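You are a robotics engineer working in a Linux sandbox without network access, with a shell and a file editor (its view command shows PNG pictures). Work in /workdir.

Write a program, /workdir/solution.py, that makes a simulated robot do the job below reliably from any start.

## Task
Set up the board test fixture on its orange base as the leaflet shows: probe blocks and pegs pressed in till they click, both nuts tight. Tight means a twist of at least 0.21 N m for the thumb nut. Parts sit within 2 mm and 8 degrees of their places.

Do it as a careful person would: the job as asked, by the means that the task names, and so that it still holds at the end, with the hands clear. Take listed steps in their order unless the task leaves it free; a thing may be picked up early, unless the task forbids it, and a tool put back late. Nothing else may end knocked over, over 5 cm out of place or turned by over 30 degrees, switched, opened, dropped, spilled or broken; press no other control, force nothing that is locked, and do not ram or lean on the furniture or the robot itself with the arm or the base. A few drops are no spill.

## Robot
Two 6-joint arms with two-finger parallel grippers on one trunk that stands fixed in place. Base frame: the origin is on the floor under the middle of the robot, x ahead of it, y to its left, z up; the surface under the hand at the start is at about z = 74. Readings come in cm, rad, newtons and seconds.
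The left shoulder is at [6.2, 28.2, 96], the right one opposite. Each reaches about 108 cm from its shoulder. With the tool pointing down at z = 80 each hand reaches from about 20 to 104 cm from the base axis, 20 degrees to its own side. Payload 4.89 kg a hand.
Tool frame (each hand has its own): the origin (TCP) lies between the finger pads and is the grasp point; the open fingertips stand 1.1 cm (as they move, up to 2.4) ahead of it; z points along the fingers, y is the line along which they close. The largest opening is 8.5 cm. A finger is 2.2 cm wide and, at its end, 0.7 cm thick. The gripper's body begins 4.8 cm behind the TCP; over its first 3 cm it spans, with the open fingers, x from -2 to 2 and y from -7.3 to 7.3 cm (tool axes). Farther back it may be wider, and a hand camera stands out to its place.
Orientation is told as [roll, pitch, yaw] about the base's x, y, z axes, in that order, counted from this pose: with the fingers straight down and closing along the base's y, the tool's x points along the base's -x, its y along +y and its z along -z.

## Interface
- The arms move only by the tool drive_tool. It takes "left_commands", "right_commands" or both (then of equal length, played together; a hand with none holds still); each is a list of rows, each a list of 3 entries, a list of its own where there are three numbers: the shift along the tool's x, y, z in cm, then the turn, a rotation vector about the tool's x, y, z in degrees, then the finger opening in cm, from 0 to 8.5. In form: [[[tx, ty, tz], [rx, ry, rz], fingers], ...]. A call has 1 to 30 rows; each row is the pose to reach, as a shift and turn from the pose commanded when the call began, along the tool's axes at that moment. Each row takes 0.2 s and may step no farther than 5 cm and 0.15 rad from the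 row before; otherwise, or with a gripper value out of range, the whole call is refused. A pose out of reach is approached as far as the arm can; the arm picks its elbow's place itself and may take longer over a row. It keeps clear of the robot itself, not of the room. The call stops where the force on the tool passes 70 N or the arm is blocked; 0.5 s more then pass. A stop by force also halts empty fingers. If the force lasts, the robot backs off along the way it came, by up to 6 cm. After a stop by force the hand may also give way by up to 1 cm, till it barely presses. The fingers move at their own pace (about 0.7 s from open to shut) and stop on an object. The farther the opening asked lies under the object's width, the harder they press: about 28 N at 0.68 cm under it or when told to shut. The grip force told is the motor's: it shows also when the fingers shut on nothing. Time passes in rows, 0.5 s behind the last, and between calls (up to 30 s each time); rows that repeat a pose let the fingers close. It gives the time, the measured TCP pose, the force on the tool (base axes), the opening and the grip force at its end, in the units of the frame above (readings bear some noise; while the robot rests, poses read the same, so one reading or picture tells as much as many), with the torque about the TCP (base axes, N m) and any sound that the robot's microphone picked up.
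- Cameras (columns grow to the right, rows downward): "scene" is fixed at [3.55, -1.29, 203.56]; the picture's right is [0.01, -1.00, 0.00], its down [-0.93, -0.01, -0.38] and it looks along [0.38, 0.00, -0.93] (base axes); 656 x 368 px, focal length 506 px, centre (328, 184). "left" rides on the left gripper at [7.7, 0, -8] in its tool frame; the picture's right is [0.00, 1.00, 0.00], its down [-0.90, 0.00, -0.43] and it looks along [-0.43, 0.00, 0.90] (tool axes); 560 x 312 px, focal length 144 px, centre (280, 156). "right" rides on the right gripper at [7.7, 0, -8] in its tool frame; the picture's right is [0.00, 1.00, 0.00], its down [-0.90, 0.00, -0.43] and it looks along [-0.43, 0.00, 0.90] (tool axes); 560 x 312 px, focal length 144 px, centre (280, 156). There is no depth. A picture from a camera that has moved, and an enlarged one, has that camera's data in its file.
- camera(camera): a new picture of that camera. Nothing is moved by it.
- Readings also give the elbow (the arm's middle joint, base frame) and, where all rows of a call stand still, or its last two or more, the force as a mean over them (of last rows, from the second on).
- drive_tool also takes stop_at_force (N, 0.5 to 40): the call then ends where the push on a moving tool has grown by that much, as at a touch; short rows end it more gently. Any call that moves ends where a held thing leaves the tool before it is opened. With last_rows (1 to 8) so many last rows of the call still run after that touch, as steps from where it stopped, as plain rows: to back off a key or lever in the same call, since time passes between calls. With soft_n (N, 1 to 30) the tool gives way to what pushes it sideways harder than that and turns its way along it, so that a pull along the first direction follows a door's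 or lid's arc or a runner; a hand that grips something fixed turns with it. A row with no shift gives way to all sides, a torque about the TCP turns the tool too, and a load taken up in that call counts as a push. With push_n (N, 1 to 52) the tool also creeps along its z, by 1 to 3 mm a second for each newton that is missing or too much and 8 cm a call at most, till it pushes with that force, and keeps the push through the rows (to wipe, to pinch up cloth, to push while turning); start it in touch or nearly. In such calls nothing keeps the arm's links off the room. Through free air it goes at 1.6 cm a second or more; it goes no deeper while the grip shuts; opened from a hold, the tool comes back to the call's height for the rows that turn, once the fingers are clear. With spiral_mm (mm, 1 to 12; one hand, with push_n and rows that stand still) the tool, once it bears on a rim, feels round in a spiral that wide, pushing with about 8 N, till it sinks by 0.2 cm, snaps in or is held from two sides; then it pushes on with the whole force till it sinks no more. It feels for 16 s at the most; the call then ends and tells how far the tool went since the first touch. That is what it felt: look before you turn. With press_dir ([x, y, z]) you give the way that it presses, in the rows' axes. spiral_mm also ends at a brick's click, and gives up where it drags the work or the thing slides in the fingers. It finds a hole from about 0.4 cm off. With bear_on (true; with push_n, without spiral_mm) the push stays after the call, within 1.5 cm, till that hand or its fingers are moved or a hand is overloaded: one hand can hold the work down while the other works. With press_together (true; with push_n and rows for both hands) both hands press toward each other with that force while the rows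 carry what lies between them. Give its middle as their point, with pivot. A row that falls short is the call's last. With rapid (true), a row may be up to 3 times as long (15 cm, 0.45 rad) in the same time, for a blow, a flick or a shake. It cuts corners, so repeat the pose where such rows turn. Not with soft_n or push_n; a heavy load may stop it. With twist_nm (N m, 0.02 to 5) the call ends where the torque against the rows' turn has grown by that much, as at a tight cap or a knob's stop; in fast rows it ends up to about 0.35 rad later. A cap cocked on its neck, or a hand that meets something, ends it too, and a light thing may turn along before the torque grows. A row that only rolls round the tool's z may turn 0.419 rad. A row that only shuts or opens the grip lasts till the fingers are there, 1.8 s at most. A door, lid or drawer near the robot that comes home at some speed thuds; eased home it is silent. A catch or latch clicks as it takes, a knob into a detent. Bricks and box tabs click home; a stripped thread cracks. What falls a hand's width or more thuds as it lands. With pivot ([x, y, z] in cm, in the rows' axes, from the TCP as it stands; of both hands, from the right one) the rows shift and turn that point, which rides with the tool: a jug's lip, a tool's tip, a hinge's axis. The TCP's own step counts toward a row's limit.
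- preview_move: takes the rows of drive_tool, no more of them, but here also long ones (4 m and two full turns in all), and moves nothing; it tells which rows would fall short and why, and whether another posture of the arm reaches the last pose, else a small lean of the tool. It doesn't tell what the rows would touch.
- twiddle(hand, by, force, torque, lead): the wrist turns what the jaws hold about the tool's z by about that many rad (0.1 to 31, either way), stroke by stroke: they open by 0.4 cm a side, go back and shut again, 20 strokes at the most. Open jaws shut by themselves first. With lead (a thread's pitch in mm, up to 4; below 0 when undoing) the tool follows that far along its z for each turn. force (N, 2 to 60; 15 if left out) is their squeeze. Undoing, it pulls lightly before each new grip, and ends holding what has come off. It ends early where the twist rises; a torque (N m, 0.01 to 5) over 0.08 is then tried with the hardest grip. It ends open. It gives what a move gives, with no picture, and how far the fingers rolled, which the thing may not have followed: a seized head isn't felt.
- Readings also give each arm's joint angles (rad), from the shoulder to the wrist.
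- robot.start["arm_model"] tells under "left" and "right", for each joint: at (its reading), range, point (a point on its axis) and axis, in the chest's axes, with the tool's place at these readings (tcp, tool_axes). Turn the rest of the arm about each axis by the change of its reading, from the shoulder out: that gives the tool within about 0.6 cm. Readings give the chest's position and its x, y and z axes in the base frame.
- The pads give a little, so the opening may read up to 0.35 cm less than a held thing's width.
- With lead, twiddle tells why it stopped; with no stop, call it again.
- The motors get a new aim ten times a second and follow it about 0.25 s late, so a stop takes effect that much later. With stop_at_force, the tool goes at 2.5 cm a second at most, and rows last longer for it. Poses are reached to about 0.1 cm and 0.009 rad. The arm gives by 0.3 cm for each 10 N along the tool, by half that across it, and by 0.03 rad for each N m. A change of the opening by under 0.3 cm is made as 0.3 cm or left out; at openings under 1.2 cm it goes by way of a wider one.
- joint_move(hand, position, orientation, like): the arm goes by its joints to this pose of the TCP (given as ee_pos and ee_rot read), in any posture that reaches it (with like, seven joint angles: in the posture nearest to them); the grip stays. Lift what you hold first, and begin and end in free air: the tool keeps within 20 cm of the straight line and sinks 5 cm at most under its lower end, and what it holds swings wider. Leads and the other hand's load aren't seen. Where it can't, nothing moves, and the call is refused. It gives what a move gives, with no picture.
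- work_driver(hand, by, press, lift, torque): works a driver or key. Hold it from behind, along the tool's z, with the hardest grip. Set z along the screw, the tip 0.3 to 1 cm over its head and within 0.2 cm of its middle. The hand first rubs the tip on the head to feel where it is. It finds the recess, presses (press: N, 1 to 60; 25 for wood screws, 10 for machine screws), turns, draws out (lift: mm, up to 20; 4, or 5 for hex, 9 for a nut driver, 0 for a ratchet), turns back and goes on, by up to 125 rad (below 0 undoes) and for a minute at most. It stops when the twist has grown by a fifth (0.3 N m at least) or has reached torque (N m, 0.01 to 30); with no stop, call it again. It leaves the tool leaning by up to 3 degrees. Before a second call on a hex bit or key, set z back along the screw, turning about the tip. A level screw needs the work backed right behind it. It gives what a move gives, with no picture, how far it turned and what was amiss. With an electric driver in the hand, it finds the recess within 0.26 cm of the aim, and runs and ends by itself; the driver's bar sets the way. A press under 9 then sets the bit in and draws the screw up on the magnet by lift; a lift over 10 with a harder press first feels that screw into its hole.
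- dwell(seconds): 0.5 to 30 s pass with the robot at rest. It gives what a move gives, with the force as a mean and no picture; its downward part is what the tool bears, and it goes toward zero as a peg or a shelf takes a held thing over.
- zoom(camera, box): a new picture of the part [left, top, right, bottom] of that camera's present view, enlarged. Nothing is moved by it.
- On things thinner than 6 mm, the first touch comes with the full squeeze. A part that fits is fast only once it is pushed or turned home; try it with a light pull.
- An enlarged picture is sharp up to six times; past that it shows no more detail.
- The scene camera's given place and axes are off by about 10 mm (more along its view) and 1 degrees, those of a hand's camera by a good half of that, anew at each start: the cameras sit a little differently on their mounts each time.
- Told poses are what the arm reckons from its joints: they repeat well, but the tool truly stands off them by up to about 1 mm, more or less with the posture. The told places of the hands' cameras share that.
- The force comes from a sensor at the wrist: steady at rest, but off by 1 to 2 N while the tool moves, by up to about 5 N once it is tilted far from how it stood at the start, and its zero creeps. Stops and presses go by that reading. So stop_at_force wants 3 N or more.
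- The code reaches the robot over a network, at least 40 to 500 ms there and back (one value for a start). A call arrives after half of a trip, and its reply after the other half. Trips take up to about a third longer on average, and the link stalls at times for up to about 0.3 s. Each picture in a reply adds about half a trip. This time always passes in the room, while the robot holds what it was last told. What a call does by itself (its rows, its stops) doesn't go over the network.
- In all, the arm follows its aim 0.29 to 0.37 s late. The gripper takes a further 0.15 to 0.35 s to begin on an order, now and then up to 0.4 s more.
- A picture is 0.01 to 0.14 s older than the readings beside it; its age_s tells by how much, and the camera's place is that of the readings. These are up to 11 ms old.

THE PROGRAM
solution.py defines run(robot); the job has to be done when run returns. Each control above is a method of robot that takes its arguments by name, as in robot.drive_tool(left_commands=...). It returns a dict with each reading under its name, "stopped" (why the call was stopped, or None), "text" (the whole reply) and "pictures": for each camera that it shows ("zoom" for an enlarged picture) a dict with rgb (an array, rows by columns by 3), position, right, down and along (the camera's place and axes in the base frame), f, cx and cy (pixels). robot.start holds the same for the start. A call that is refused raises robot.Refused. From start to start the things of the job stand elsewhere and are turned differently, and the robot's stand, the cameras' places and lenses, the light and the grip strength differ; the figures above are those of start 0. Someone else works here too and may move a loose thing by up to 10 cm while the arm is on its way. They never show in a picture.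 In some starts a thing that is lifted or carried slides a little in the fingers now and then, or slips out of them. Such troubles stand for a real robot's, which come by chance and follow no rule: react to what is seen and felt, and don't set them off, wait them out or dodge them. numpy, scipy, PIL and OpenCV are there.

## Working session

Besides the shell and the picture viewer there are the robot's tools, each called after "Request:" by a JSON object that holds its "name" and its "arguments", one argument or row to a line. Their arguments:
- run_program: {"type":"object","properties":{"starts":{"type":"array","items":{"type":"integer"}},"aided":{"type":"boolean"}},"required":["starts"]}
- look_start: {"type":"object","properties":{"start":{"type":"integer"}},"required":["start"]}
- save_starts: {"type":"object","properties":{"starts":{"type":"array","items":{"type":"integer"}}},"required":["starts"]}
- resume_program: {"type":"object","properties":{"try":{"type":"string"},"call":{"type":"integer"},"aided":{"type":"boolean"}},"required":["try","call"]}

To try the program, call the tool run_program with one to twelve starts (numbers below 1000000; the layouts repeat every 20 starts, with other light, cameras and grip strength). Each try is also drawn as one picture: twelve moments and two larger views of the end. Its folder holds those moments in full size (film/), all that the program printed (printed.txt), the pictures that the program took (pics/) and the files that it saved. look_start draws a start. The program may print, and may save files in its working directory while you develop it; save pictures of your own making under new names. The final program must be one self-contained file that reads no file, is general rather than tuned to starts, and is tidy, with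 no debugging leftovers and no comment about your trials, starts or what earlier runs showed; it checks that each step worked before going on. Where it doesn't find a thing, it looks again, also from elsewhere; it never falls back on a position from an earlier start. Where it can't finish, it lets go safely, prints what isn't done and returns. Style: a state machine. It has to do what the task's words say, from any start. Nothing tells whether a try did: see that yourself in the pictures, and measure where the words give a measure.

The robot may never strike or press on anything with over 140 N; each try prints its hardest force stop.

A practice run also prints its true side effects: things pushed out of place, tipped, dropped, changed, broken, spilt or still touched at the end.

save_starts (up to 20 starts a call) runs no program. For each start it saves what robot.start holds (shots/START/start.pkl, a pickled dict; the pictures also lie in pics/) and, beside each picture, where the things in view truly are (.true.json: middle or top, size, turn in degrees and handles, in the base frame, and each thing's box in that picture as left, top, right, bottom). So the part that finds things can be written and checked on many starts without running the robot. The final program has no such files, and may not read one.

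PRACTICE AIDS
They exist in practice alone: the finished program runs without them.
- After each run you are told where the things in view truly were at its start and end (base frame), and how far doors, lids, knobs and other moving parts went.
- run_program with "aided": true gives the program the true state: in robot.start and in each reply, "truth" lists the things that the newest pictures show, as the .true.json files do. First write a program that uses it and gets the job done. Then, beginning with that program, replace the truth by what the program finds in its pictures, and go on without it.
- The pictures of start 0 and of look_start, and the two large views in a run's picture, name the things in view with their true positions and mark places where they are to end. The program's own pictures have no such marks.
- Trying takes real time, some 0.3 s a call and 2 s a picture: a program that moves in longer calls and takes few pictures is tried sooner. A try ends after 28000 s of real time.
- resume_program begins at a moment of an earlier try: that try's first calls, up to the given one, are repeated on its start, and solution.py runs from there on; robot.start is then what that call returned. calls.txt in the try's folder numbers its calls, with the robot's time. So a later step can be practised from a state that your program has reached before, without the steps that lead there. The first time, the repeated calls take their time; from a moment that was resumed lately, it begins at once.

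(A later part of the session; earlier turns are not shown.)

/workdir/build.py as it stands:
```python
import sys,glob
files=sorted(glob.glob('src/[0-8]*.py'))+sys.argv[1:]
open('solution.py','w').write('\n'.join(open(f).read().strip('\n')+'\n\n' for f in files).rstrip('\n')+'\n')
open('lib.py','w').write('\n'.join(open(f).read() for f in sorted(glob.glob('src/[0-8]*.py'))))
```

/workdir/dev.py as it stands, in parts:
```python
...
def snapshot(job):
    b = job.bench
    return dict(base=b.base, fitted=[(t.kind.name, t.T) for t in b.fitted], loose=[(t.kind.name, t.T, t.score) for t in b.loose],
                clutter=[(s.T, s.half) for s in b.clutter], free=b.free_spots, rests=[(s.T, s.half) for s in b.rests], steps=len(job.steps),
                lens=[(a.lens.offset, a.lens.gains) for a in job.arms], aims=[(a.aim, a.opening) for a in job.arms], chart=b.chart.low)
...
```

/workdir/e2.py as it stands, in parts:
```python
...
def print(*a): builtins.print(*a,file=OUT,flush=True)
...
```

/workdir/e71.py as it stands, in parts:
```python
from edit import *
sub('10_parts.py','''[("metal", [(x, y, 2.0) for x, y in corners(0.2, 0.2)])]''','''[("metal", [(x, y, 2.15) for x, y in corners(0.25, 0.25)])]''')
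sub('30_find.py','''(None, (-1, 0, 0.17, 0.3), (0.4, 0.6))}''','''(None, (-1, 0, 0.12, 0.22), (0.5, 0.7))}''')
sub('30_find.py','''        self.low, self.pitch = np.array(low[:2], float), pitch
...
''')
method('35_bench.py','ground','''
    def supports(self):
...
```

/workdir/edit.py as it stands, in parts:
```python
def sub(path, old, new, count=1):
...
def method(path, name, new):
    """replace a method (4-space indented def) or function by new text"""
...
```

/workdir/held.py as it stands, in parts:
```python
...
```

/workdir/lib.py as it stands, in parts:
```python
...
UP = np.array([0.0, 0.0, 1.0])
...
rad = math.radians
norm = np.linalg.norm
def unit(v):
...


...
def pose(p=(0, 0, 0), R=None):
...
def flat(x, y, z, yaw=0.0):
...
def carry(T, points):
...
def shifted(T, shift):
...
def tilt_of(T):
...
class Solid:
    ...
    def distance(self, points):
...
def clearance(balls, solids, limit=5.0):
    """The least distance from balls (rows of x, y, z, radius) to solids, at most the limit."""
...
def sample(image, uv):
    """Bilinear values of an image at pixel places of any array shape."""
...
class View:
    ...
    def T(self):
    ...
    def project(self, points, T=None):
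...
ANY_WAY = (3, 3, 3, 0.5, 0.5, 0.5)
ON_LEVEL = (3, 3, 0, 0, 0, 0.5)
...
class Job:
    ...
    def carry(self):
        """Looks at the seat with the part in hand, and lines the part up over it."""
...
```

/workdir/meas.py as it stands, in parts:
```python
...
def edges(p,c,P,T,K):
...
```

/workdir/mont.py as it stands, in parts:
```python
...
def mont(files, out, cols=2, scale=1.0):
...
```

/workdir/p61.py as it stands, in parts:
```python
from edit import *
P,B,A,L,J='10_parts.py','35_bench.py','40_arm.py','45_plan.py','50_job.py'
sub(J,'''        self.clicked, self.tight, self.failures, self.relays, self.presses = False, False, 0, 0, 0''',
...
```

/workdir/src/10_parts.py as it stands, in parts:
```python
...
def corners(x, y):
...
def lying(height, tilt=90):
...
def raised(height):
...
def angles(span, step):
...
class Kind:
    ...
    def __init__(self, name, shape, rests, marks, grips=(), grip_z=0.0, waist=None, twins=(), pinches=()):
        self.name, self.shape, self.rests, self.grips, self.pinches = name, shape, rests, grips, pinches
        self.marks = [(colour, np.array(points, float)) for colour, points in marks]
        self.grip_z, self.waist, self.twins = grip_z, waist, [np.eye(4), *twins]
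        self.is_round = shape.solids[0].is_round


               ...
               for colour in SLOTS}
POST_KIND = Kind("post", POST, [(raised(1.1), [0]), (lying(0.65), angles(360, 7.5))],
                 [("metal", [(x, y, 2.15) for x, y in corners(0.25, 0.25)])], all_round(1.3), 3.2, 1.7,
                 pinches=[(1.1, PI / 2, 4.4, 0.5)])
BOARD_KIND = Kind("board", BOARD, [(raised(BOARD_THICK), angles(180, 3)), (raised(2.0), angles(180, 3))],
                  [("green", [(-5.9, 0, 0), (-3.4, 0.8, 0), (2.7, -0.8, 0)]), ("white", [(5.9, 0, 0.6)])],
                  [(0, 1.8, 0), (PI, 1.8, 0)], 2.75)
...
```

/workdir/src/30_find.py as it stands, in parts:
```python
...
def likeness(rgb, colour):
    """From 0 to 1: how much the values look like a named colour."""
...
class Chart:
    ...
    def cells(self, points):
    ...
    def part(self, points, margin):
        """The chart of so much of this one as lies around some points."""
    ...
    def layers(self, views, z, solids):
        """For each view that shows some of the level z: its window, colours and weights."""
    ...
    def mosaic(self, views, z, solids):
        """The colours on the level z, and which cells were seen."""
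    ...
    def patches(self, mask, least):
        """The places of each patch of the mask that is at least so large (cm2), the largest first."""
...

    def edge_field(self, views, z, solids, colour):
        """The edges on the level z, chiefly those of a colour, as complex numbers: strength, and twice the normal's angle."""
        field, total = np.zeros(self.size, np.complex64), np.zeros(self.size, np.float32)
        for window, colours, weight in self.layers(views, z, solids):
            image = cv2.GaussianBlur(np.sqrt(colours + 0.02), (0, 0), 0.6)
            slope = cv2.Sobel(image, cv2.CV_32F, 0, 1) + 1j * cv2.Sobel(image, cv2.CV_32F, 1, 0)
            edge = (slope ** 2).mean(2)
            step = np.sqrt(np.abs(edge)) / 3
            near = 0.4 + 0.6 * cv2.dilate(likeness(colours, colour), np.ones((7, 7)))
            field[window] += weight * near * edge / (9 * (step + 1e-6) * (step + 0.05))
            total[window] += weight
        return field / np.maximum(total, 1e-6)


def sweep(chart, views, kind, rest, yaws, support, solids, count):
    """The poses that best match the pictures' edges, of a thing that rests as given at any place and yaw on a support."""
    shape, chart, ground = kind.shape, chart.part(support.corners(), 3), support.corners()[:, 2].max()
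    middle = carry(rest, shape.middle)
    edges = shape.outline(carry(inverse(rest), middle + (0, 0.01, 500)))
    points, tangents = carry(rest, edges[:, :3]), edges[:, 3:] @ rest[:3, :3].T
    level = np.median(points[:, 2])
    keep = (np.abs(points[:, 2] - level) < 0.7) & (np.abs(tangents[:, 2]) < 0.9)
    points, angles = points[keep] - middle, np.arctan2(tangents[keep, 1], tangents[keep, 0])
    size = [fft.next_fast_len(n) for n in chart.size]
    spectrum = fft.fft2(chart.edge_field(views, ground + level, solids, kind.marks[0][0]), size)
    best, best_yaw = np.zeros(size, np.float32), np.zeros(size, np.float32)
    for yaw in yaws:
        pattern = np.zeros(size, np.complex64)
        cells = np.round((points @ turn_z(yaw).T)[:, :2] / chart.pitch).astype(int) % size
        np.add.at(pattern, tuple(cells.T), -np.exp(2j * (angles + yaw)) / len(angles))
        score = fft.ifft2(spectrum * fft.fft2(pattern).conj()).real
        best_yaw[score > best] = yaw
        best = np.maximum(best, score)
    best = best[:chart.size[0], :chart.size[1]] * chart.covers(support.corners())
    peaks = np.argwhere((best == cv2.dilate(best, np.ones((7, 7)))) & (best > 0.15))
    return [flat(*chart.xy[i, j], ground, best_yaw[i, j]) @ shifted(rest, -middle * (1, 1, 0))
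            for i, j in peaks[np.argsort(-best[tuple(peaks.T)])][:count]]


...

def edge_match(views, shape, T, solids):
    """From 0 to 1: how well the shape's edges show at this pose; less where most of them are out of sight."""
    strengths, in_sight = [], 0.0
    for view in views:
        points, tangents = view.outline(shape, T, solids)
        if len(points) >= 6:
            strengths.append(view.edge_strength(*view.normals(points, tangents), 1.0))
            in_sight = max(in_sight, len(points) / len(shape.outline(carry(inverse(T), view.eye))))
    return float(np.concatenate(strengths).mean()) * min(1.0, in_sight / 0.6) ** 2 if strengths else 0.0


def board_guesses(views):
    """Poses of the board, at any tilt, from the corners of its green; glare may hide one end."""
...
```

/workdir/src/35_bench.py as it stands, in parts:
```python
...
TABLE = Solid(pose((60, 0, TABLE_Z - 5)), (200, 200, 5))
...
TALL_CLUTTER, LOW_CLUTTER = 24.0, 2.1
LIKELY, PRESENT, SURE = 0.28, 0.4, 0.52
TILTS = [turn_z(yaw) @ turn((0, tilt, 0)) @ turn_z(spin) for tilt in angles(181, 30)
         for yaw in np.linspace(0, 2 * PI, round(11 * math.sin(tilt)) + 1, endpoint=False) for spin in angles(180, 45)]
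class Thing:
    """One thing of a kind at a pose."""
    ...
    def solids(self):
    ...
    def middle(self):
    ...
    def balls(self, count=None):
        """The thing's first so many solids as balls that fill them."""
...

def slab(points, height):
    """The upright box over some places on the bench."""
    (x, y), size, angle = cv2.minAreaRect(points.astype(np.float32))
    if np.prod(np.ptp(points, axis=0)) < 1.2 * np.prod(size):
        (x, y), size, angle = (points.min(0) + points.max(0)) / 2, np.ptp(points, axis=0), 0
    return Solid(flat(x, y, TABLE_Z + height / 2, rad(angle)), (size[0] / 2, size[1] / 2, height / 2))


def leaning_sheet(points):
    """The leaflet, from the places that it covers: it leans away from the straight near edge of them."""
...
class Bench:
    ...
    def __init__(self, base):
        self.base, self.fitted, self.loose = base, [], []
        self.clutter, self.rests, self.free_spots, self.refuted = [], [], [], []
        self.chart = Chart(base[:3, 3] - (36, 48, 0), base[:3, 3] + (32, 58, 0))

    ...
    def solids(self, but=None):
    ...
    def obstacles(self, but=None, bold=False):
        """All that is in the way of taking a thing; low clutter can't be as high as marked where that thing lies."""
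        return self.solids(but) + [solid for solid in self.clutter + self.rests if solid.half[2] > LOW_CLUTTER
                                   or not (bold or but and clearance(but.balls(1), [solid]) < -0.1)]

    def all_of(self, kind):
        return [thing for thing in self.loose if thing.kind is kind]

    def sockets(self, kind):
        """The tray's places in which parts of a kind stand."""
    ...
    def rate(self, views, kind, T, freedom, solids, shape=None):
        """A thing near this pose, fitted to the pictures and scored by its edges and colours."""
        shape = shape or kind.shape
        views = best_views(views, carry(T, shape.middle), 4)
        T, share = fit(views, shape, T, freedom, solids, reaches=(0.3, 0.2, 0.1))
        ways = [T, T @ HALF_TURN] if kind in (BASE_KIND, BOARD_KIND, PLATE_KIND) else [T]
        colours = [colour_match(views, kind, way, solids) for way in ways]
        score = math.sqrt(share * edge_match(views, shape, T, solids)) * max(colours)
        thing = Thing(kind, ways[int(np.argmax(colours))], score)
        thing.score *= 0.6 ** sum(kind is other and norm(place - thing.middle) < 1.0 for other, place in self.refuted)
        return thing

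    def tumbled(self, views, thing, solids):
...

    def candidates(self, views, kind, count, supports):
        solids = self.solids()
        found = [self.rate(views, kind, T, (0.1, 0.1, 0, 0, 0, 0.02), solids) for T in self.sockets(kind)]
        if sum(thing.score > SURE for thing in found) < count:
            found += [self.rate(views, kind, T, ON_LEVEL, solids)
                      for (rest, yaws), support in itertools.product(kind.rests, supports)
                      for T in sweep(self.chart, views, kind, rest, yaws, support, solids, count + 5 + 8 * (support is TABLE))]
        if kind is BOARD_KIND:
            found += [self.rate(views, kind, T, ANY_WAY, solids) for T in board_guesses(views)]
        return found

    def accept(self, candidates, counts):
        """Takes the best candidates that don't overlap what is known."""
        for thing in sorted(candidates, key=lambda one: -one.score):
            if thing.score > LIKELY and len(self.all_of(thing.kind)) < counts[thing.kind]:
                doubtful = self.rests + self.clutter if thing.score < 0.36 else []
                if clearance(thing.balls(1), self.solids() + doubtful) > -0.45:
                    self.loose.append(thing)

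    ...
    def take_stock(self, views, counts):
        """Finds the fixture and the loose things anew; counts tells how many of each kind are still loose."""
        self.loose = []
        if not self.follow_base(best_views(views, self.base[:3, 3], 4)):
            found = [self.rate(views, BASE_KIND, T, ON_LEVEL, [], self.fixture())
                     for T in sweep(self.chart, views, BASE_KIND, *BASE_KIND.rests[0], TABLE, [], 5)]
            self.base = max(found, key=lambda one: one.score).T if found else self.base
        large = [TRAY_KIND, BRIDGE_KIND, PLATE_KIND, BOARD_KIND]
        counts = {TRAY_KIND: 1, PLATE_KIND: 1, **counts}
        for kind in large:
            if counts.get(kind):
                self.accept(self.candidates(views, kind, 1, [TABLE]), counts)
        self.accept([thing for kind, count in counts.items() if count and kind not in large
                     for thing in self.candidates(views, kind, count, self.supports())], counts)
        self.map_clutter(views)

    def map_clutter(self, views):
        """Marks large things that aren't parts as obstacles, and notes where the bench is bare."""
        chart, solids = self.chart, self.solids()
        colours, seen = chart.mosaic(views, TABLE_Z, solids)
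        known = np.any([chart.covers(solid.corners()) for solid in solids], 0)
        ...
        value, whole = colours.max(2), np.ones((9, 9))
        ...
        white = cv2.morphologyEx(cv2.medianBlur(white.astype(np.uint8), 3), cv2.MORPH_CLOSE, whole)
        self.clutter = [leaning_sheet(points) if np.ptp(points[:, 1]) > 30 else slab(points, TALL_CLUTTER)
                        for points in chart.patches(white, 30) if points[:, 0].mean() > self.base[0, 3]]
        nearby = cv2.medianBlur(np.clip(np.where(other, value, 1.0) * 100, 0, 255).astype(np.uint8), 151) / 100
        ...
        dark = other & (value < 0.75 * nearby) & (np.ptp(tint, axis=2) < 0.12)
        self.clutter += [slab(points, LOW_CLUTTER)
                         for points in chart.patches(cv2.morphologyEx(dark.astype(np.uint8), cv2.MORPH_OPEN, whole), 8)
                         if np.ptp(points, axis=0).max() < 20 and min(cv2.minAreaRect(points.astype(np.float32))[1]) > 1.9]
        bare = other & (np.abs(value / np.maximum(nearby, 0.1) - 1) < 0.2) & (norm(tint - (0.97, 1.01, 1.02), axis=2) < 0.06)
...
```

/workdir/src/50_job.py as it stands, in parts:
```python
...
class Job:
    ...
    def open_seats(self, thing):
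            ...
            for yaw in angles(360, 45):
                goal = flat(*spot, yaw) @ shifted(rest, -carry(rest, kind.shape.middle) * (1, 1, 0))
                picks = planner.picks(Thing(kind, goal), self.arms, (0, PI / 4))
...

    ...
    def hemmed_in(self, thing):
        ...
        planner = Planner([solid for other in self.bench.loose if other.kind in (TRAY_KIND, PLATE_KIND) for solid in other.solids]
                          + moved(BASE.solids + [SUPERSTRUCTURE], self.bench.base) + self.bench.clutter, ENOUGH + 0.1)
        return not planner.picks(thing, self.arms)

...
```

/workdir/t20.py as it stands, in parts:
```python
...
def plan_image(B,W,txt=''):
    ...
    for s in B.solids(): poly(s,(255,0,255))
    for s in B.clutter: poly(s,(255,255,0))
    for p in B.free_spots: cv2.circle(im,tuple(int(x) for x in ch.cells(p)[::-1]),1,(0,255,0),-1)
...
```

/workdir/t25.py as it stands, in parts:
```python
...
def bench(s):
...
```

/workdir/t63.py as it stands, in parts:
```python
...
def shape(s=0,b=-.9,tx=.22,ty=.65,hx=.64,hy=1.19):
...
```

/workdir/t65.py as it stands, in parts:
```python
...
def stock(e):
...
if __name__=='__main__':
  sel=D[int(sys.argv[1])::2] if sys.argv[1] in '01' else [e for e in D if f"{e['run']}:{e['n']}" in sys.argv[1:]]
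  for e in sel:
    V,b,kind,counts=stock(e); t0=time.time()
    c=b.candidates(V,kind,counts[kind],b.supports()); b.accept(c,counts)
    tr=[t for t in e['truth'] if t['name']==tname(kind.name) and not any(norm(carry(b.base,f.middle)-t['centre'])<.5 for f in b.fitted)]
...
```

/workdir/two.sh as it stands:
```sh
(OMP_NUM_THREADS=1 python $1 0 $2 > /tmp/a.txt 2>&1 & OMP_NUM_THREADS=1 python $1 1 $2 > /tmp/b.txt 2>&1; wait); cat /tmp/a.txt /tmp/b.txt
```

```bash
cd /workdir; cat > e72.py <<'E'
from edit import *
method('30_find.py','edge_field','''
    def edge_field(self, views, z, solids, kind):
        """The edges on the level z as complex numbers: strength, and twice the normal's angle.

        Edges count less away from the kind's colour and, for a small kind, from spots that differ from their surroundings.
        """
        field, total = np.zeros(self.size, np.complex64), np.zeros(self.size, np.float32)
        for window, colours, weight in self.layers(views, z, solids):
            image = cv2.GaussianBlur(np.sqrt(colours + 0.02), (0, 0), 0.6)
            slope = cv2.Sobel(image, cv2.CV_32F, 0, 1) + 1j * cv2.Sobel(image, cv2.CV_32F, 1, 0)
            edge = (slope ** 2).mean(2)
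            step = np.sqrt(np.abs(edge)) / 3
            like = likeness(colours, kind.marks[0][0])
            if kind.is_small:
                surroundings = cv2.medianBlur((150 * image).clip(0, 255).astype(np.uint8), 35) / 150
                like = like * np.interp(norm(image - surroundings, axis=2), (0.08, 0.25), (0, 1))
            near = 0.25 + 0.75 * cv2.dilate(like, np.ones((9, 9)))
            field[window] += weight * near * edge / (9 * (step + 1e-6) * (step + 0.05))
            total[window] += weight
        return field / np.maximum(total, 1e-6)
''')
sub('30_find.py','solids, kind.marks[0][0]), size)','solids, kind), size)')
sub('30_find.py','(best > 0.15))','(best > 0.1))')
sub('10_parts.py','''        self.is_round = shape.solids[0].is_round
''','''        self.is_round, self.is_small = shape.solids[0].is_round, shape.solids[0].reach < 4
''')
sub('30_find.py','''def edge_match(''','''def contrast(views, kind, T):
    """How much the middle of a thing at this pose differs in colour from what is all round it."""
    contrasts = []
    for view in views:
        uv = view.project(carry(T, kind.shape.edges[:, :3]))
        hull, scale = cv2.convexHull(uv.astype(np.float32))[:, 0], view.scale(T[:3, 3])
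        rim = np.vstack([np.linspace(a, b, 1 + int(3 * norm(b - a) / scale), endpoint=False)
                         for a, b in zip(hull, np.roll(hull, 1, 0))])
        outside = sample(view.image(), rim + 0.45 * scale * unit(rim - hull.mean(0)))
        inside = view.colours(carry(T, np.outer(np.linspace(-0.9, 0.9, 7), UP) + kind.shape.middle))
        contrasts.append(np.percentile(norm(np.sqrt(outside) - np.sqrt(inside).mean(0), axis=1), 20))
    return float(np.mean(contrasts)) if contrasts else 0.0


def edge_match(''')
sub('35_bench.py','''        thing = Thing(kind, ways[int(np.argmax(colours))], score)
        thing.score *= 0.6 ** sum(kind is other and norm(place - thing.middle) < 1.0 for other, place in self.refuted)
        return thing
''','''        if kind is POST_KIND and tilt_of(T) > rad(35):
            score *= np.interp(contrast(views, kind, T), (0.1, 0.45), (0.6, 1.2))
        return Thing(kind, ways[int(np.argmax(colours))], score)
''')
sub('35_bench.py','''for T in board_guesses(views)]
''','''for T in board_guesses(views)]
        for thing in found:
            thing.score *= 0.7 ** sum(kind is other and norm(place - thing.middle) < 1.0 for other, place in self.refuted)
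''')
sub('35_bench.py','count + 5 + 8 * (support is TABLE))]','count + (20 if support is TABLE else 10))]')
E
python e72.py; python build.py; time bash two.sh t65.py | sort
```

```text
22_39 58 red block 7s 0.78(e0.1 t0/0)   next 0.26 [62. -5. 78.]
23_40 119 blue block 7s 0.44(e0.3 t90/30)   next 0.25 [63. -1. 79.]
23_41 140 blue block 7s 0.69(e0.1 t90/90)   next 0.29 [69.  2. 78.]
23_41 242 post 8s 0.66(e0.1 t0/0) 0.65(e0.1 t0/0) 0.63(e0.1 t0/0) 0.59(e0.1 t90/90)   next 0.45 [56. 12. 77.]
23_41 301 post 8s 0.55(e0.1 t0/0) 0.46?[ 47. -32.  75.] 0.44?[79. 55. 76.] MISSED [[57.8, 7.9, 74.7], [60.5, 3.6, 74.7]] next 0.42 [85. 57. 76.]
23_41 383 post 10s 0.72(e0.1 t90/90) 0.39?[56. -8. 77.] MISSED [[57.8, 7.9, 74.7]] next 0.39 [ 49. -32.  75.]
23_41 79 yellow block 0s 0.75(e0.1 t0/0)   next 0.08 [63. 21. 79.]
23_43 143 blue block 7s 0.68(e0.0 t0/0)   next 0.26 [61. -6. 78.]
23_43 204 green block 7s 0.66(e0.1 t90/90)   next 0.37 [60. 43. 76.]
23_43 384 sleeve 9s 0.87(e0.0 t0/0)   next 0.46 [ 88. -10.  75.]
23_43 472 nut 11s 0.85?[ 38. -33.  75.] 0.72?[ 70. -11.  78.]   next 0.32 [65. -8. 81.]
23_43 58 red block 7s 0.75(e0.1 t0/0)   next 0.33 [65. -7. 79.]
23_43 580 nut 11s 0.74?[68. -7. 84.]   next 0.36 [67. -9. 81.]
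23_43 642 peg 7s 0.71?[63. 10. 75.] 0.71(e0.0 t83/83) 0.65(e0.1 t83/83) 0.57(e0.1 t83/83)   next 0.35 [45.  4. 75.]
23_43 719 peg 8s 0.74(e0.0 t83/83) 0.72(e0.1 t83/83) 0.62(e0.1 t83/83)   next 0.35 [58. -8. 78.]
23_43 801 peg 7s 0.73(e0.1 t83/83) 0.72(e0.0 t83/83)   next 0.33 [ 88. -37.  75.]
23_43 882 peg 6s 0.70(e0.1 t83/83)   next 0.34 [57. -8. 80.]
23_44 118 green block 8s 0.65(e0.1 t90/90)   next 0.38 [71. 50. 75.]
23_44 219 post 0s 0.71(e0.1 t0/0) 0.68(e0.0 t0/0) 0.66(e0.0 t0/0) 0.65(e0.1 t0/0)   None
23_44 275 post 8s 0.73(e0.1 t90/90) 0.60(e0.1 t0/0) 0.59(e0.0 t0/0)   next 0.44 [79. 50. 76.]
23_44 336 post 9s 0.43(e0.3 t90/90) 0.41?[94. 51. 76.] MISSED [[76.0, 13.4, 78.7]] next 0.39 [53.  9. 77.]
23_45 257 yellow block 0s 0.77(e0.1 t0/0)   next 0.06 [59. 23. 79.]
23_45 312 blue block 7s 0.67(e0.1 t90/90)   next 0.34 [64.  6. 78.]
23_45 468 post 8s 0.69(e0.0 t0/0) 0.66(e0.0 t0/0) 0.65(e0.0 t0/0) 0.51?[46. 20. 75.] MISSED [[76.5, 1.9, 74.7]] next 0.47 [ 43. -13.  76.]
23_45 541 post 8s 0.49(e0.2 t90/90) 0.46?[80. 57. 76.] MISSED [[76.5, 1.9, 74.7]] next 0.43 [74. 55. 76.]
23_45 58 red block 6s 0.67(e0.1 t90/90)   next 0.19 [65.  2. 78.]
23_46 171 blue block 7s 0.71(e0.1 t90/90)   next 0.33 [69. -8. 78.]
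23_46 337 post 0s 0.65(e0.1 t0/0) 0.58(e0.1 t0/0) 0.57(e0.1 t0/0) 0.54(e0.1 t0/0)   None
23_46 398 post 9s 0.66(e0.1 t0/0) 0.65(e0.1 t0/0) 0.57(e0.2 t90/90)   next 0.37 [ 41. -36.  76.]
23_46 462 post 8s 0.53(e0.4 t90/90) 0.44?[52. -1. 79.] MISSED [[59.3, -14.6, 74.7]] next 0.42 [83. 46. 76.]
23_46 59 red block 6s 0.63(e0.1 t90/90)   next 0.31 [69. -4. 78.]
23_49 188 post 9s 0.61(e0.0 t0/0) 0.61(e0.1 t90/90) 0.61(e0.1 t0/0) 0.57(e0.0 t0/0)   next 0.39 [ 65. -15.  76.]
23_49 270 post 8s 0.57(e0.1 t90/90)   next 0.38 [68. 56. 76.]
23_49 79 yellow block 8s 0.75(e0.0 t0/0)   next 0.36 [ 33. -12.  75.]
23_51 101 blue block 7s 0.46(e0.2 t90/90)   next 0.46 [54.  7. 78.]
23_54 194 blue block 6s 0.67(e0.1 t90/90)   next 0.28 [64. -3. 78.]
23_54 361 post 9s 0.71(e0.1 t0/0) 0.64(e0.0 t0/0) 0.55(e0.2 t90/90)   next 0.44 [79. 50. 76.]
23_54 59 red block 6s 0.62(e0.1 t90/90)   next 0.33 [64.  1. 78.]
23_55 289 green block 6s 0.69(e0.1 t90/90)   next 0.43 [63.  1. 78.]
23_55 538 nut 11s 0.81?[ 40. -25.  75.] 0.76?[43. -1. 75.]   next 0.40 [67. 16. 75.]
23_55 615 nut 11s 0.74?[61.  4. 78.]   next 0.51 [67. 16. 75.]
23_55 721 peg 7s 0.73?[46. 37. 75.] 0.73(e0.0 t83/83) 0.70(e0.1 t83/83)   next 0.28 [70.  1. 80.]
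23_55 78 yellow block 8s 0.67(e0.1 t90/90)   next 0.38 [42. -6. 75.]
23_55 799 peg 7s 0.75(e0.0 t83/83) 0.73(e0.1 t83/83)   next 0.35 [64. -3. 80.]
23_55 867 peg 7s 0.67(e0.1 t83/83)   next 0.29 [ 66. -18.  75.]
23_57 117 green block 7s 0.37?[55. 58. 76.] MISSED [[57.8, 2.9, 78.5]] next 0.37 [55. 53. 76.]
23_59 173 green block 7s 0.68(e0.1 t90/90)   next 0.41 [66. 44. 75.]
23_59 58 red block 7s 0.72(e0.1 t90/90)   next 0.24 [62. -5. 78.]
real	3m5.877s
user	5m44.748s
sys	0m0.802s
```

```bash
cd /workdir; cat > t68.py <<'E'
from t65 import *
ims=[]
for key,c in [('23_41:301',(60.5,3.6,74.7)),('23_45:468',(76.5,1.9,74.7)),('23_46:462',(59.3,-14.6,74.7))]:
    e=next(e for e in D if f"{e['run']}:{e['n']}"==key); V,b,kind,counts=stock(e); ch=b.chart; sol=b.solids()
    odd,total=np.zeros(ch.size),np.zeros(ch.size)
    for window,colours,weight in ch.layers(V,74.8,sol):
        image=cv2.GaussianBlur(np.sqrt(colours+.02),(0,0),.6); s=cv2.medianBlur((150*image).clip(0,255).astype(np.uint8),35)/150
        odd[window]+=weight*likeness(colours,'metal')*np.clip(norm(np.maximum(image-s,0),axis=2)/.4,0,1); total[window]+=weight
    odd/=np.maximum(total,1e-6)
    col,_=ch.mosaic(V,74.8,sol); a=np.clip(col*120,0,255).astype(np.uint8); o=np.dstack([np.clip(odd*255,0,255).astype(np.uint8)]*3)
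    cv2.circle(o,tuple(int(x) for x in ch.cells(c)[::-1]),22,(255,0,0),1)
    ims+=[a[::-1,::-1].copy(),o[::-1,::-1].copy()]
mont(ims,'v/a.png',2,1.0)
E
OMP_NUM_THREADS=1 python t68.py
```

```text
(no output)
```

View /workdir/v/a.png

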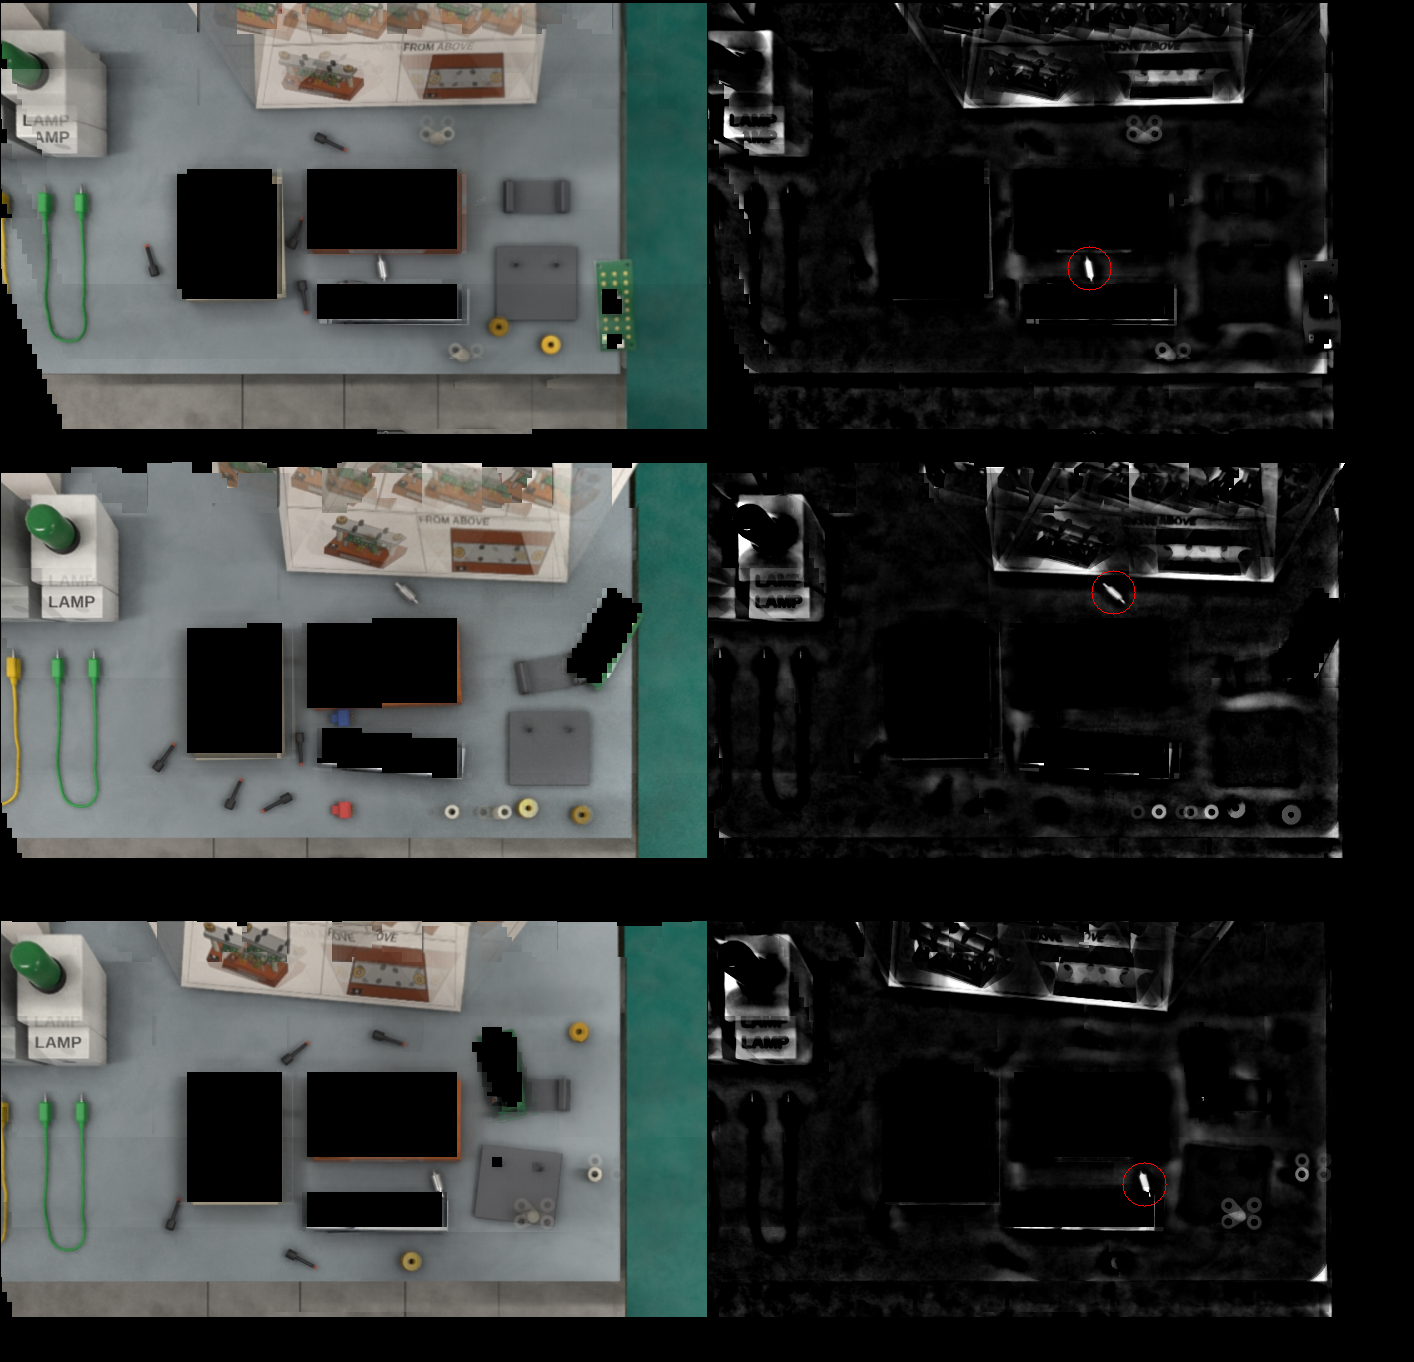

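```bash
cd /workdir; cat > e73.py <<'E'
from edit import *
method('30_find.py','edge_field','''
    def spots(self, views, z, solids, colour):
        """The middles of the small patches on the level z that have a colour and stand out from their surroundings."""
        odd, total = np.zeros(self.size), np.zeros(self.size)
        for window, colours, weight in self.layers(views, z, solids):
            image = (150 * np.sqrt(colours)).clip(0, 255).astype(np.uint8)
            more = (image - cv2.medianBlur(image, 35).astype(float)) / 50
            odd[window] += weight * likeness(colours, colour) * norm(more.clip(0 if colour == "metal" else None), axis=2).clip(0, 1)
            total[window] += weight
        mask = cv2.morphologyEx((odd > 0.4 * total).astype(np.uint8), cv2.MORPH_OPEN, np.ones((3, 3)))
        return [np.r_[points.mean(0), z] for points in self.patches(mask, 1.0) if np.ptp(points, axis=0).max() < 6]

    def edge_field(self, views, z, solids, colour):
        """The edges on the level z, chiefly those by a colour, as complex numbers: strength, and twice the normal's angle."""
        field, total = np.zeros(self.size, np.complex64), np.zeros(self.size, np.float32)
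        for window, colours, weight in self.layers(views, z, solids):
            image = cv2.GaussianBlur(np.sqrt(colours + 0.02), (0, 0), 0.6)
            slope = cv2.Sobel(image, cv2.CV_32F, 0, 1) + 1j * cv2.Sobel(image, cv2.CV_32F, 1, 0)
            edge = (slope ** 2).mean(2)
            step = np.sqrt(np.abs(edge)) / 3
            near = 0.4 + 0.6 * cv2.dilate(likeness(colours, colour), np.ones((7, 7)))
            field[window] += weight * near * edge / (9 * (step + 1e-6) * (step + 0.05))
            total[window] += weight
        return field / np.maximum(total, 1e-6)
''')
sub('30_find.py','solids, kind), size)','solids, kind.marks[0][0]), size)')
sub('30_find.py','(best > 0.1))','(best > 0.12))')
sub('10_parts.py','[(raised(1.1), [0]), (lying(0.65), angles(360, 7.5))]','[(lying(0.65), angles(360, 7.5))]')
method('35_bench.py','tumbled','''
    def tumbled(self, views, kind, middle, solids):
        """A thing with about this middle, at the tilt that suits the pictures best."""
        solids = [solid for solid in solids if solid.distance(middle) < 8]
        found = [self.rate(views, kind, pose(middle - R @ kind.shape.middle, R), ANY_WAY, solids)
                 for R in TILTS[::4 if kind.is_round else 1]]
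        found = [self.rate(views, kind, one.T, ANY_WAY, solids) for one in sorted(found, key=lambda one: -one.score)[:8]]
        for thing in found:
            thing.score *= TILT_DOUBT * (clearance(thing.balls(), solids + [TABLE]) > -0.3)
        return max(found, key=lambda one: one.score)

    def strays(self, views, kind, support, known):
        """Small parts at the odd spots on a support, at rest or at any tilt, where none is known yet."""
        solids, top = self.solids(), support.corners()[:, 2].max()
        for spot in self.chart.part(support.corners(), 2).spots(views, top + 0.9, solids, kind.marks[0][0])[:10]:
            explained = any(thing.score > SURE and norm((thing.middle - spot)[:2]) < 1.5 for thing in known)
            if not explained and support.distance(spot) < 1.5 and clearance(np.r_[spot, 0][None], solids + self.tall()) > 0:
                places = [flat(*spot[:2], top, yaw) @ centred(kind, rest) for rest, yaws in kind.rests for yaw in yaws[::3]]
                yield max((self.rate(views, kind, T, ON_LEVEL, solids) for T in places), key=lambda one: one.score)
                yield self.tumbled(views, kind, spot, solids)
''')
method('35_bench.py','candidates','''
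    def candidates(self, views, kind, count):
        """Things of a kind in the tray's sockets and, while too few are sure, on the supports and at odd spots."""
        solids, supports = self.solids(), self.supports() if kind.is_small else [TABLE]
        found = [self.rate(views, kind, T, (0.1, 0.1, 0, 0, 0, 0.02), solids) for T in self.sockets(kind)]
        if count_sure(found) < count:
            found += [self.rate(views, kind, T, ON_LEVEL, solids)
                      for (rest, yaws), support in itertools.product(kind.rests, supports)
                      for T in sweep(self.chart, views, kind, rest, yaws, support, solids, count + 5 + 8 * (support is TABLE))]
        if kind.is_small and count_sure(found) < count:
            found += [thing for support in supports for thing in self.strays(views, kind, support, found)]
        if kind is BOARD_KIND:
            found += [self.rate(views, kind, T, ANY_WAY, solids) for T in board_guesses(views)]
        for thing in found:
            thing.score *= 0.7 ** sum(kind is other and norm(place - thing.middle) < 1.0 for other, place in self.refuted)
        return found
''')
sub('35_bench.py','self.candidates(views, kind, 1, [TABLE])','self.candidates(views, kind, 1)')
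sub('35_bench.py','self.candidates(views, kind, count, self.supports())','self.candidates(views, kind, count)')
sub('35_bench.py','''TILTS = [''','''TILT_DOUBT = 0.87  # what a score is worth at a tilt that no level support explains
TILTS = [''')
sub('35_bench.py','''def slab(''','''def count_sure(things):
    """At how many places these things are sure."""
    middles = [thing.middle for thing in things if thing.score > SURE]
    return sum(all(norm(middle - other) > 1.3 for other in middles[:k]) for k, middle in enumerate(middles))


def slab(''')
sub('35_bench.py','''    def all_of(self, kind):''','''    def tall(self):
        return [solid for solid in self.clutter if solid.half[2] > LOW_CLUTTER]

    def all_of(self, kind):''')
sub('35_bench.py','''        return self.solids(but) + [solid for solid in self.clutter + self.rests if solid.half[2] > LOW_CLUTTER
                                   or not (bold or but and clearance(but.balls(1), [solid]) < -0.1)]''',
'''        low = [solid for solid in self.low + self.rests if not (bold or but and clearance(but.balls(1), [solid]) < -0.1)]
        return self.solids(but) + self.tall + low''')
sub('35_bench.py','''    def tall(self):
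        return [solid for solid in self.clutter if solid.half[2] > LOW_CLUTTER]

''','')
sub('35_bench.py','self.tall()','self.tall')
sub('35_bench.py','''        self.clutter, self.rests, self.free_spots, self.refuted = [], [], [], []''','''        self.tall, self.low, self.rests, self.free_spots, self.refuted = [], [], [], [], []''')
sub('35_bench.py','''                doubtful = self.rests + self.clutter if thing.score < 0.36 else []
''','''                doubtful = self.tall * (thing.score < SURE) + (self.low + self.rests) * (thing.score < 0.36)
''')
sub('35_bench.py','''        return Thing(kind, ways[int(np.argmax(colours))], score)''','''        return Thing(kind, ways[int(np.argmax(colours))], float(score))''')
sub('35_bench.py','''thing.score *= TILT_DOUBT * (clearance(thing.balls(), solids + [TABLE]) > -0.3)''','''thing.score *= TILT_DOUBT if clearance(thing.balls(), solids + [TABLE]) > -0.3 else 0.0''')
sub('35_bench.py','''        self.clutter = [leaning_sheet(points) if np.ptp(points[:, 1]) > 30 else slab(points, TALL_CLUTTER)
                        for points''','''        self.tall = [leaning_sheet(points) if np.ptp(points[:, 1]) > 30 else slab(points, TALL_CLUTTER)
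                     for points''')
sub('35_bench.py','''        self.clutter += [slab(points, LOW_CLUTTER)
                         for points in chart.patches(cv2.morphologyEx(dark.astype(np.uint8), cv2.MORPH_OPEN, whole), 8)
                         if np.ptp''','''        self.low = [slab(points, LOW_CLUTTER)
                    for points in chart.patches(cv2.morphologyEx(dark.astype(np.uint8), cv2.MORPH_OPEN, whole), 8)
                    if np.ptp''')
sub('50_job.py','self.bench.base) + self.bench.clutter,','self.bench.base) + self.bench.tall + self.bench.low,')
sub('50_job.py','''shifted(rest, -carry(rest, kind.shape.middle) * (1, 1, 0))''','centred(kind, rest)')
sub('30_find.py','''def sweep(''','''def centred(kind, rest):
    """The resting pose with the thing's middle over the origin."""
    return shifted(rest, -carry(rest, kind.shape.middle) * (1, 1, 0))


def sweep(''')
sub('30_find.py','''@ shifted(rest, -middle * (1, 1, 0))''','@ centred(kind, rest)')
E
python e73.py; python build.py
sed -i 's/for s in b.clutter\]/for s in b.tall + b.low]/; s/b.clutter = \[Solid(T, h) for T, h in snap_\[.clutter.\]\];/b.tall, b.low = ([Solid(T, h) for T, h in snap_["clutter"] if (h[2] > LOW_CLUTTER) == k] for k in (True, False));/' dev.py
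sed -i 's/in B.clutter/in B.tall+B.low/g' t20.py; grep -n clutter t25.py dev.py t20.py | cut -c1-200
sed -i 's/c=b.candidates(V,kind,counts\[kind\],b.supports())/b.map_clutter(V); c=b.candidates(V,kind,counts[kind])/' t65.py
sed -i "s/  sel=D\[int(sys.argv\[1\])::2\]/  D=[e for e in D if len(sys.argv)<3 or any(k in e['kind'] or k==e['run'] for k in sys.argv[2].split(','))]\n&/" t65.py; time bash two.sh t65.py post,23_40,23_51,23_57 | sort
```

```text
t25.py:5:    B.loose=[Thing(KINDS[n],T,sc) for n,T,sc in d['loose']]; B.clutter=[Solid(T,h) for T,h in d['clutter']]; B.free_spots=d['free']; return B
dev.py:70:                clutter=[(s.T, s.half) for s in b.tall + b.low], free=b.free_spots, rests=[(s.T, s.half) for s in b.rests], steps=len(job.steps),
dev.py:87:    b.tall, b.low = ([Solid(T, h) for T, h in snap_["clutter"] if (h[2] > LOW_CLUTTER) == k] for k in (True, False)); b.free_spots = snap_["free"]; b.rests = [Solid(T, h) for T, h in snap_.g
t20.py:31:    ims.append(plan_image(B,W,str(s))); pickle.dump(dict(base=B.base,loose=[(t.kind.name,t.T,t.score) for t in B.loose],clutter=[(c.T,c.half) for c in B.tall+B.low],free=B.free_spots),open(f
23_40 119 blue block 16s 0.47(e0.1 t66/30)   next 0.25 [63. -1. 79.]
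23_41 242 post 5s 0.66(e0.1 t0/0) 0.65(e0.1 t0/0) 0.63(e0.1 t0/0) 0.59(e0.1 t90/90)   next 0.45 [56. 12. 77.]
23_41 301 post 25s 0.55(e0.1 t0/0) 0.38?[ 47. -32.  75.] 0.33?[53. -8. 77.] MISSED [[57.8, 7.9, 74.7], [60.5, 3.6, 74.7]] next 0.29 [84. 58. 75.]
23_41 383 post 32s 0.39?[56. -8. 77.] 0.37?[53. 12. 77.] MISSED [[57.8, 7.9, 74.7], [70.2, 17.1, 74.7]] next 0.30 [ 50. -33.  75.]
23_44 219 post 1s 0.71(e0.1 t0/0) 0.68(e0.0 t0/0) 0.66(e0.0 t0/0) 0.65(e0.1 t0/0)   None
23_44 275 post 5s 0.73(e0.1 t90/90) 0.60(e0.1 t0/0) 0.59(e0.0 t0/0)   next 0.43 [ 50. -26.  75.]
23_44 336 post 31s 0.50(e0.8 t94/90) 0.39?[53.  9. 77.] MISSED [[76.0, 13.4, 78.7]] next 0.37 [ 51. -11.  77.]
23_45 468 post 23s 0.69(e0.0 t0/0) 0.66(e0.0 t0/0) 0.65(e0.0 t0/0) 0.41?[54. 14. 77.] MISSED [[76.5, 1.9, 74.7]] next 0.32 [93. 53. 75.]
23_45 541 post 29s 0.68(e0.1 t90/90) MISSED [[76.5, 1.9, 74.7]] next 0.30 [77. 56. 75.]
23_46 337 post 1s 0.65(e0.1 t0/0) 0.58(e0.1 t0/0) 0.57(e0.1 t0/0) 0.54(e0.1 t0/0)   None
23_46 398 post 4s 0.66(e0.1 t0/0) 0.65(e0.1 t0/0) 0.57(e0.2 t90/90)   next 0.35 [ 56. -16.  77.]
23_46 462 post 21s 0.53(e0.4 t90/90) 0.42?[97. 20. 75.] MISSED [[59.3, -14.6, 74.7]] next 0.34 [82. 46. 75.]
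23_49 188 post 5s 0.61(e0.0 t0/0) 0.61(e0.1 t90/90) 0.61(e0.1 t0/0) 0.57(e0.0 t0/0)   next 0.32 [37. 14. 77.]
23_49 270 post 26s 0.57(e0.1 t90/90)   next 0.28 [67. 56. 75.]
23_51 101 blue block 24s 0.68(e0.1 t90/90)   next 0.46 [54.  7. 78.]
23_54 361 post 5s 0.71(e0.1 t0/0) 0.64(e0.0 t0/0) 0.55(e0.2 t90/90)   next 0.33 [50.  7. 77.]
23_57 117 green block 19s 0.62(e0.1 t39/38)   next 0.37 [55. 58. 76.]
real	2m35.098s
user	4m31.219s
sys	0m0.362s
```

```bash
cd /workdir; cat > e74.py <<'E'
from edit import *
method('35_bench.py','strays','''
    def strays(self, views, kind, support, known):
        """Small parts at rest or at any tilt, at the odd spots on a support where none is sure yet."""
        solids, top = self.solids(), support.corners()[:, 2].max()
        spots = self.chart.part(support.corners(), 2).spots(views, top + 0.9, solids, kind.marks[0][0])
        spots = [spot for spot in spots if support.distance(spot) < 1.5
                 and all(solid.distance(spot) > 0 for solid in solids + self.tall)
                 and not any(thing.score > SURE and norm((thing.middle - spot)[:2]) < 1.5 for thing in known)]
        for spot in spots[:8]:
            places = [flat(*spot[:2], top, yaw) @ centred(kind, rest) for rest, yaws in kind.rests for yaw in yaws[::2]]
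            yield max((self.rate(views, kind, T, ON_LEVEL, solids) for T in places), key=lambda one: one.score)
            yield self.tumbled(views, kind, spot, solids)
''')
E
python e74.py; python build.py
sed -i "s/B.clutter=\[Solid(T,h) for T,h in d\['clutter'\]\]/B.tall,B.low=([Solid(T,h) for T,h in d['clutter'] if (h[2]>LOW_CLUTTER)==k] for k in (True,False))/" t25.py
cat > t69.py <<'E'
from t65 import *
for key,c in [('23_41:301',(60.5,3.6,74.7)),('23_45:468',(76.5,1.9,74.7)),('23_46:462',(59.3,-14.6,74.7)),('23_44:336',(76,13.4,78.7))]:
    e=next(e for e in D if f"{e['run']}:{e['n']}"==key); V,b,kind,counts=stock(e); b.map_clutter(V); t0=time.time()
    for s in b.supports():
        print(key,[f"{t.middle.round(1)} {t.score:.2f} {np.degrees(tilt_of(t.T)):.0f}" for t in b.strays(V,kind,s,[])])
    print(time.time()-t0)
E
OMP_NUM_THREADS=1 python t69.py | tr -d "'"
```

```text
23_41:301 [[ 58.3 -27.5  74.6] 0.13 90, [ 58.2 -27.3  75.2] 0.15 102, [ 98.  -31.4  74.6] 0.19 90, [ 98.  -31.8  74.9] 0.11 107, [ 45.8 -31.2  74.6] 0.19 90, [ 45.3 -31.1  75. ] 0.22 61, [99.5 17.9 74.6] 0.17 90, [99.3 17.9 75.1] 0.18 57, [60.2  3.6 74.6] 0.56 90, [60.4  3.9 74.4] 0.49 89, [ 62.4 -31.3  74.6] 0.16 90, [ 62.4 -31.4  74.9] 0.00 9, [95.7 -4.2 74.6] 0.19 90, [95.8 -4.  75.2] 0.17 126, [95.5  2.3 74.6] 0.19 90, [94.8  2.1 75.6] 0.21 127]
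23_41:301 []
23_41:301 []
23_41:301 [[54.6 11.6 77.4] 0.15 90, [54.6 11.5 77.8] 0.20 61, [52.9 -7.7 77.4] 0.28 90, [53.1 -7.6 77.5] 0.29 102, [56.1 -7.6 77.4] 0.18 90, [55.8 -7.5 78.1] 0.16 101]
23_41:301 []
34.03017616271973
23_45:468 [[ 60.1 -18.3  74.6] 0.14 90, [ 60.2 -18.4  74.3] 0.00 31, [93.9 20.  74.6] 0.17 90, [93.9 19.7 75.3] 0.16 116, [88.9 -5.3 74.6] 0.19 90, [89.  -5.3 74.9] 0.14 94, [94.2 -1.1 74.6] 0.18 90, [94.  -1.2 75.2] 0.21 57, [ 43.5 -12.6  74.6] 0.19 90, [ 43.6 -12.5  74.6] 0.00 23, [43.7 -5.  74.6] 0.15 90, [43.7 -5.1 75.2] 0.00 177, [ 76.6 -31.2  74.6] 0.14 90, [ 76.2 -31.2  75.3] 0.22 113, [ 40.3 -31.1  74.6] 0.19 90, [ 40.3 -30.8  74.6] 0.00 13]
23_45:468 []
23_45:468 []
23_45:468 [[52.9 13.1 77.4] 0.32 90, [53.  13.1 77.8] 0.22 92, [48.8 -5.2 77.4] 0.27 90, [48.9 -5.2 77.4] 0.23 91, [52.6 -5.5 77.4] 0.18 90, [52.5 -5.5 77.3] 0.16 90]
23_45:468 []
30.56180691719055
23_46:462 [[95.6 -7.7 74.6] 0.16 90, [95.6 -7.7 75.1] 0.00 10, [ 45.5 -41.4  74.6] 0.18 90, [ 45.5 -41.5  74.5] 0.20 82, [ 59.5 -14.6  74.6] 0.67 90, [ 59.5 -14.6  74.7] 0.55 111, [ 54.8 -28.7  74.6] 0.24 90, [ 54.8 -28.8  75.3] 0.00 24, [ 40.5 -42.2  74.6] 0.13 90, [ 40.7 -41.9  75.6] 0.21 125, [96.4 13.8 74.6] 0.16 90, [96.2 13.8 75.3] 0.14 93, [ 61.  -38.6  74.6] 0.19 90, [ 60.8 -38.6  75. ] 0.00 3, [ 95.8 -13.   74.6] 0.16 90, [ 95.9 -13.   75.1] 0.15 122]
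23_46:462 [[74.7 -0.1 77.9] 0.52 90, [74.7 -0.1 77.9] 0.52 95]
23_46:462 []
23_46:462 [[53.   2.6 77.4] 0.15 90, [52.9  2.6 77.5] 0.14 97, [52.6 -3.7 77.4] 0.18 90, [52.6 -3.5 77.8] 0.17 61, [ 56.  -15.3  77.4] 0.20 90, [ 56.  -15.1  78. ] 0.21 94]
23_46:462 [[ 54.6 -28.9  75.4] 0.26 90, [ 54.7 -29.   76.1] 0.27 122]
38.40096139907837
23_44:336 [[ 49.2 -25.7  74.6] 0.27 90, [ 49.1 -25.8  74.9] 0.00 27, [80.6 53.7 74.6] 0.17 90, [80.6 52.7 76.3] 0.16 40, [ 63.5 -36.2  74.6] 0.17 90, [ 63.9 -36.2  74.9] 0.17 115, [44.8 -3.4 74.6] 0.14 90, [44.8 -3.3 75.3] 0.00 18, [92.8 18.9 74.6] 0.27 90, [92.5 18.9 75.1] 0.26 102, [ 45.2 -35.8  74.6] 0.15 90, [ 45.3 -36.4  73.6] 0.00 18, [ 92.9 -16.3  74.6] 0.14 90, [ 92.6 -16.3  75.4] 0.13 127, [92.5 16.7 74.6] 0.27 90, [92.4 16.6 74.9] 0.26 68]
23_44:336 [[72.3  2.9 77.9] 0.44 90, [72.4  3.  78.4] 0.50 94]
23_44:336 []
23_44:336 [[54.2  8.5 77.4] 0.19 90, [54.3  8.4 77.6] 0.18 98, [ 52.  -10.4  77.4] 0.18 90, [ 52.2 -10.2  78. ] 0.17 55]
23_44:336 []
33.28290867805481
```

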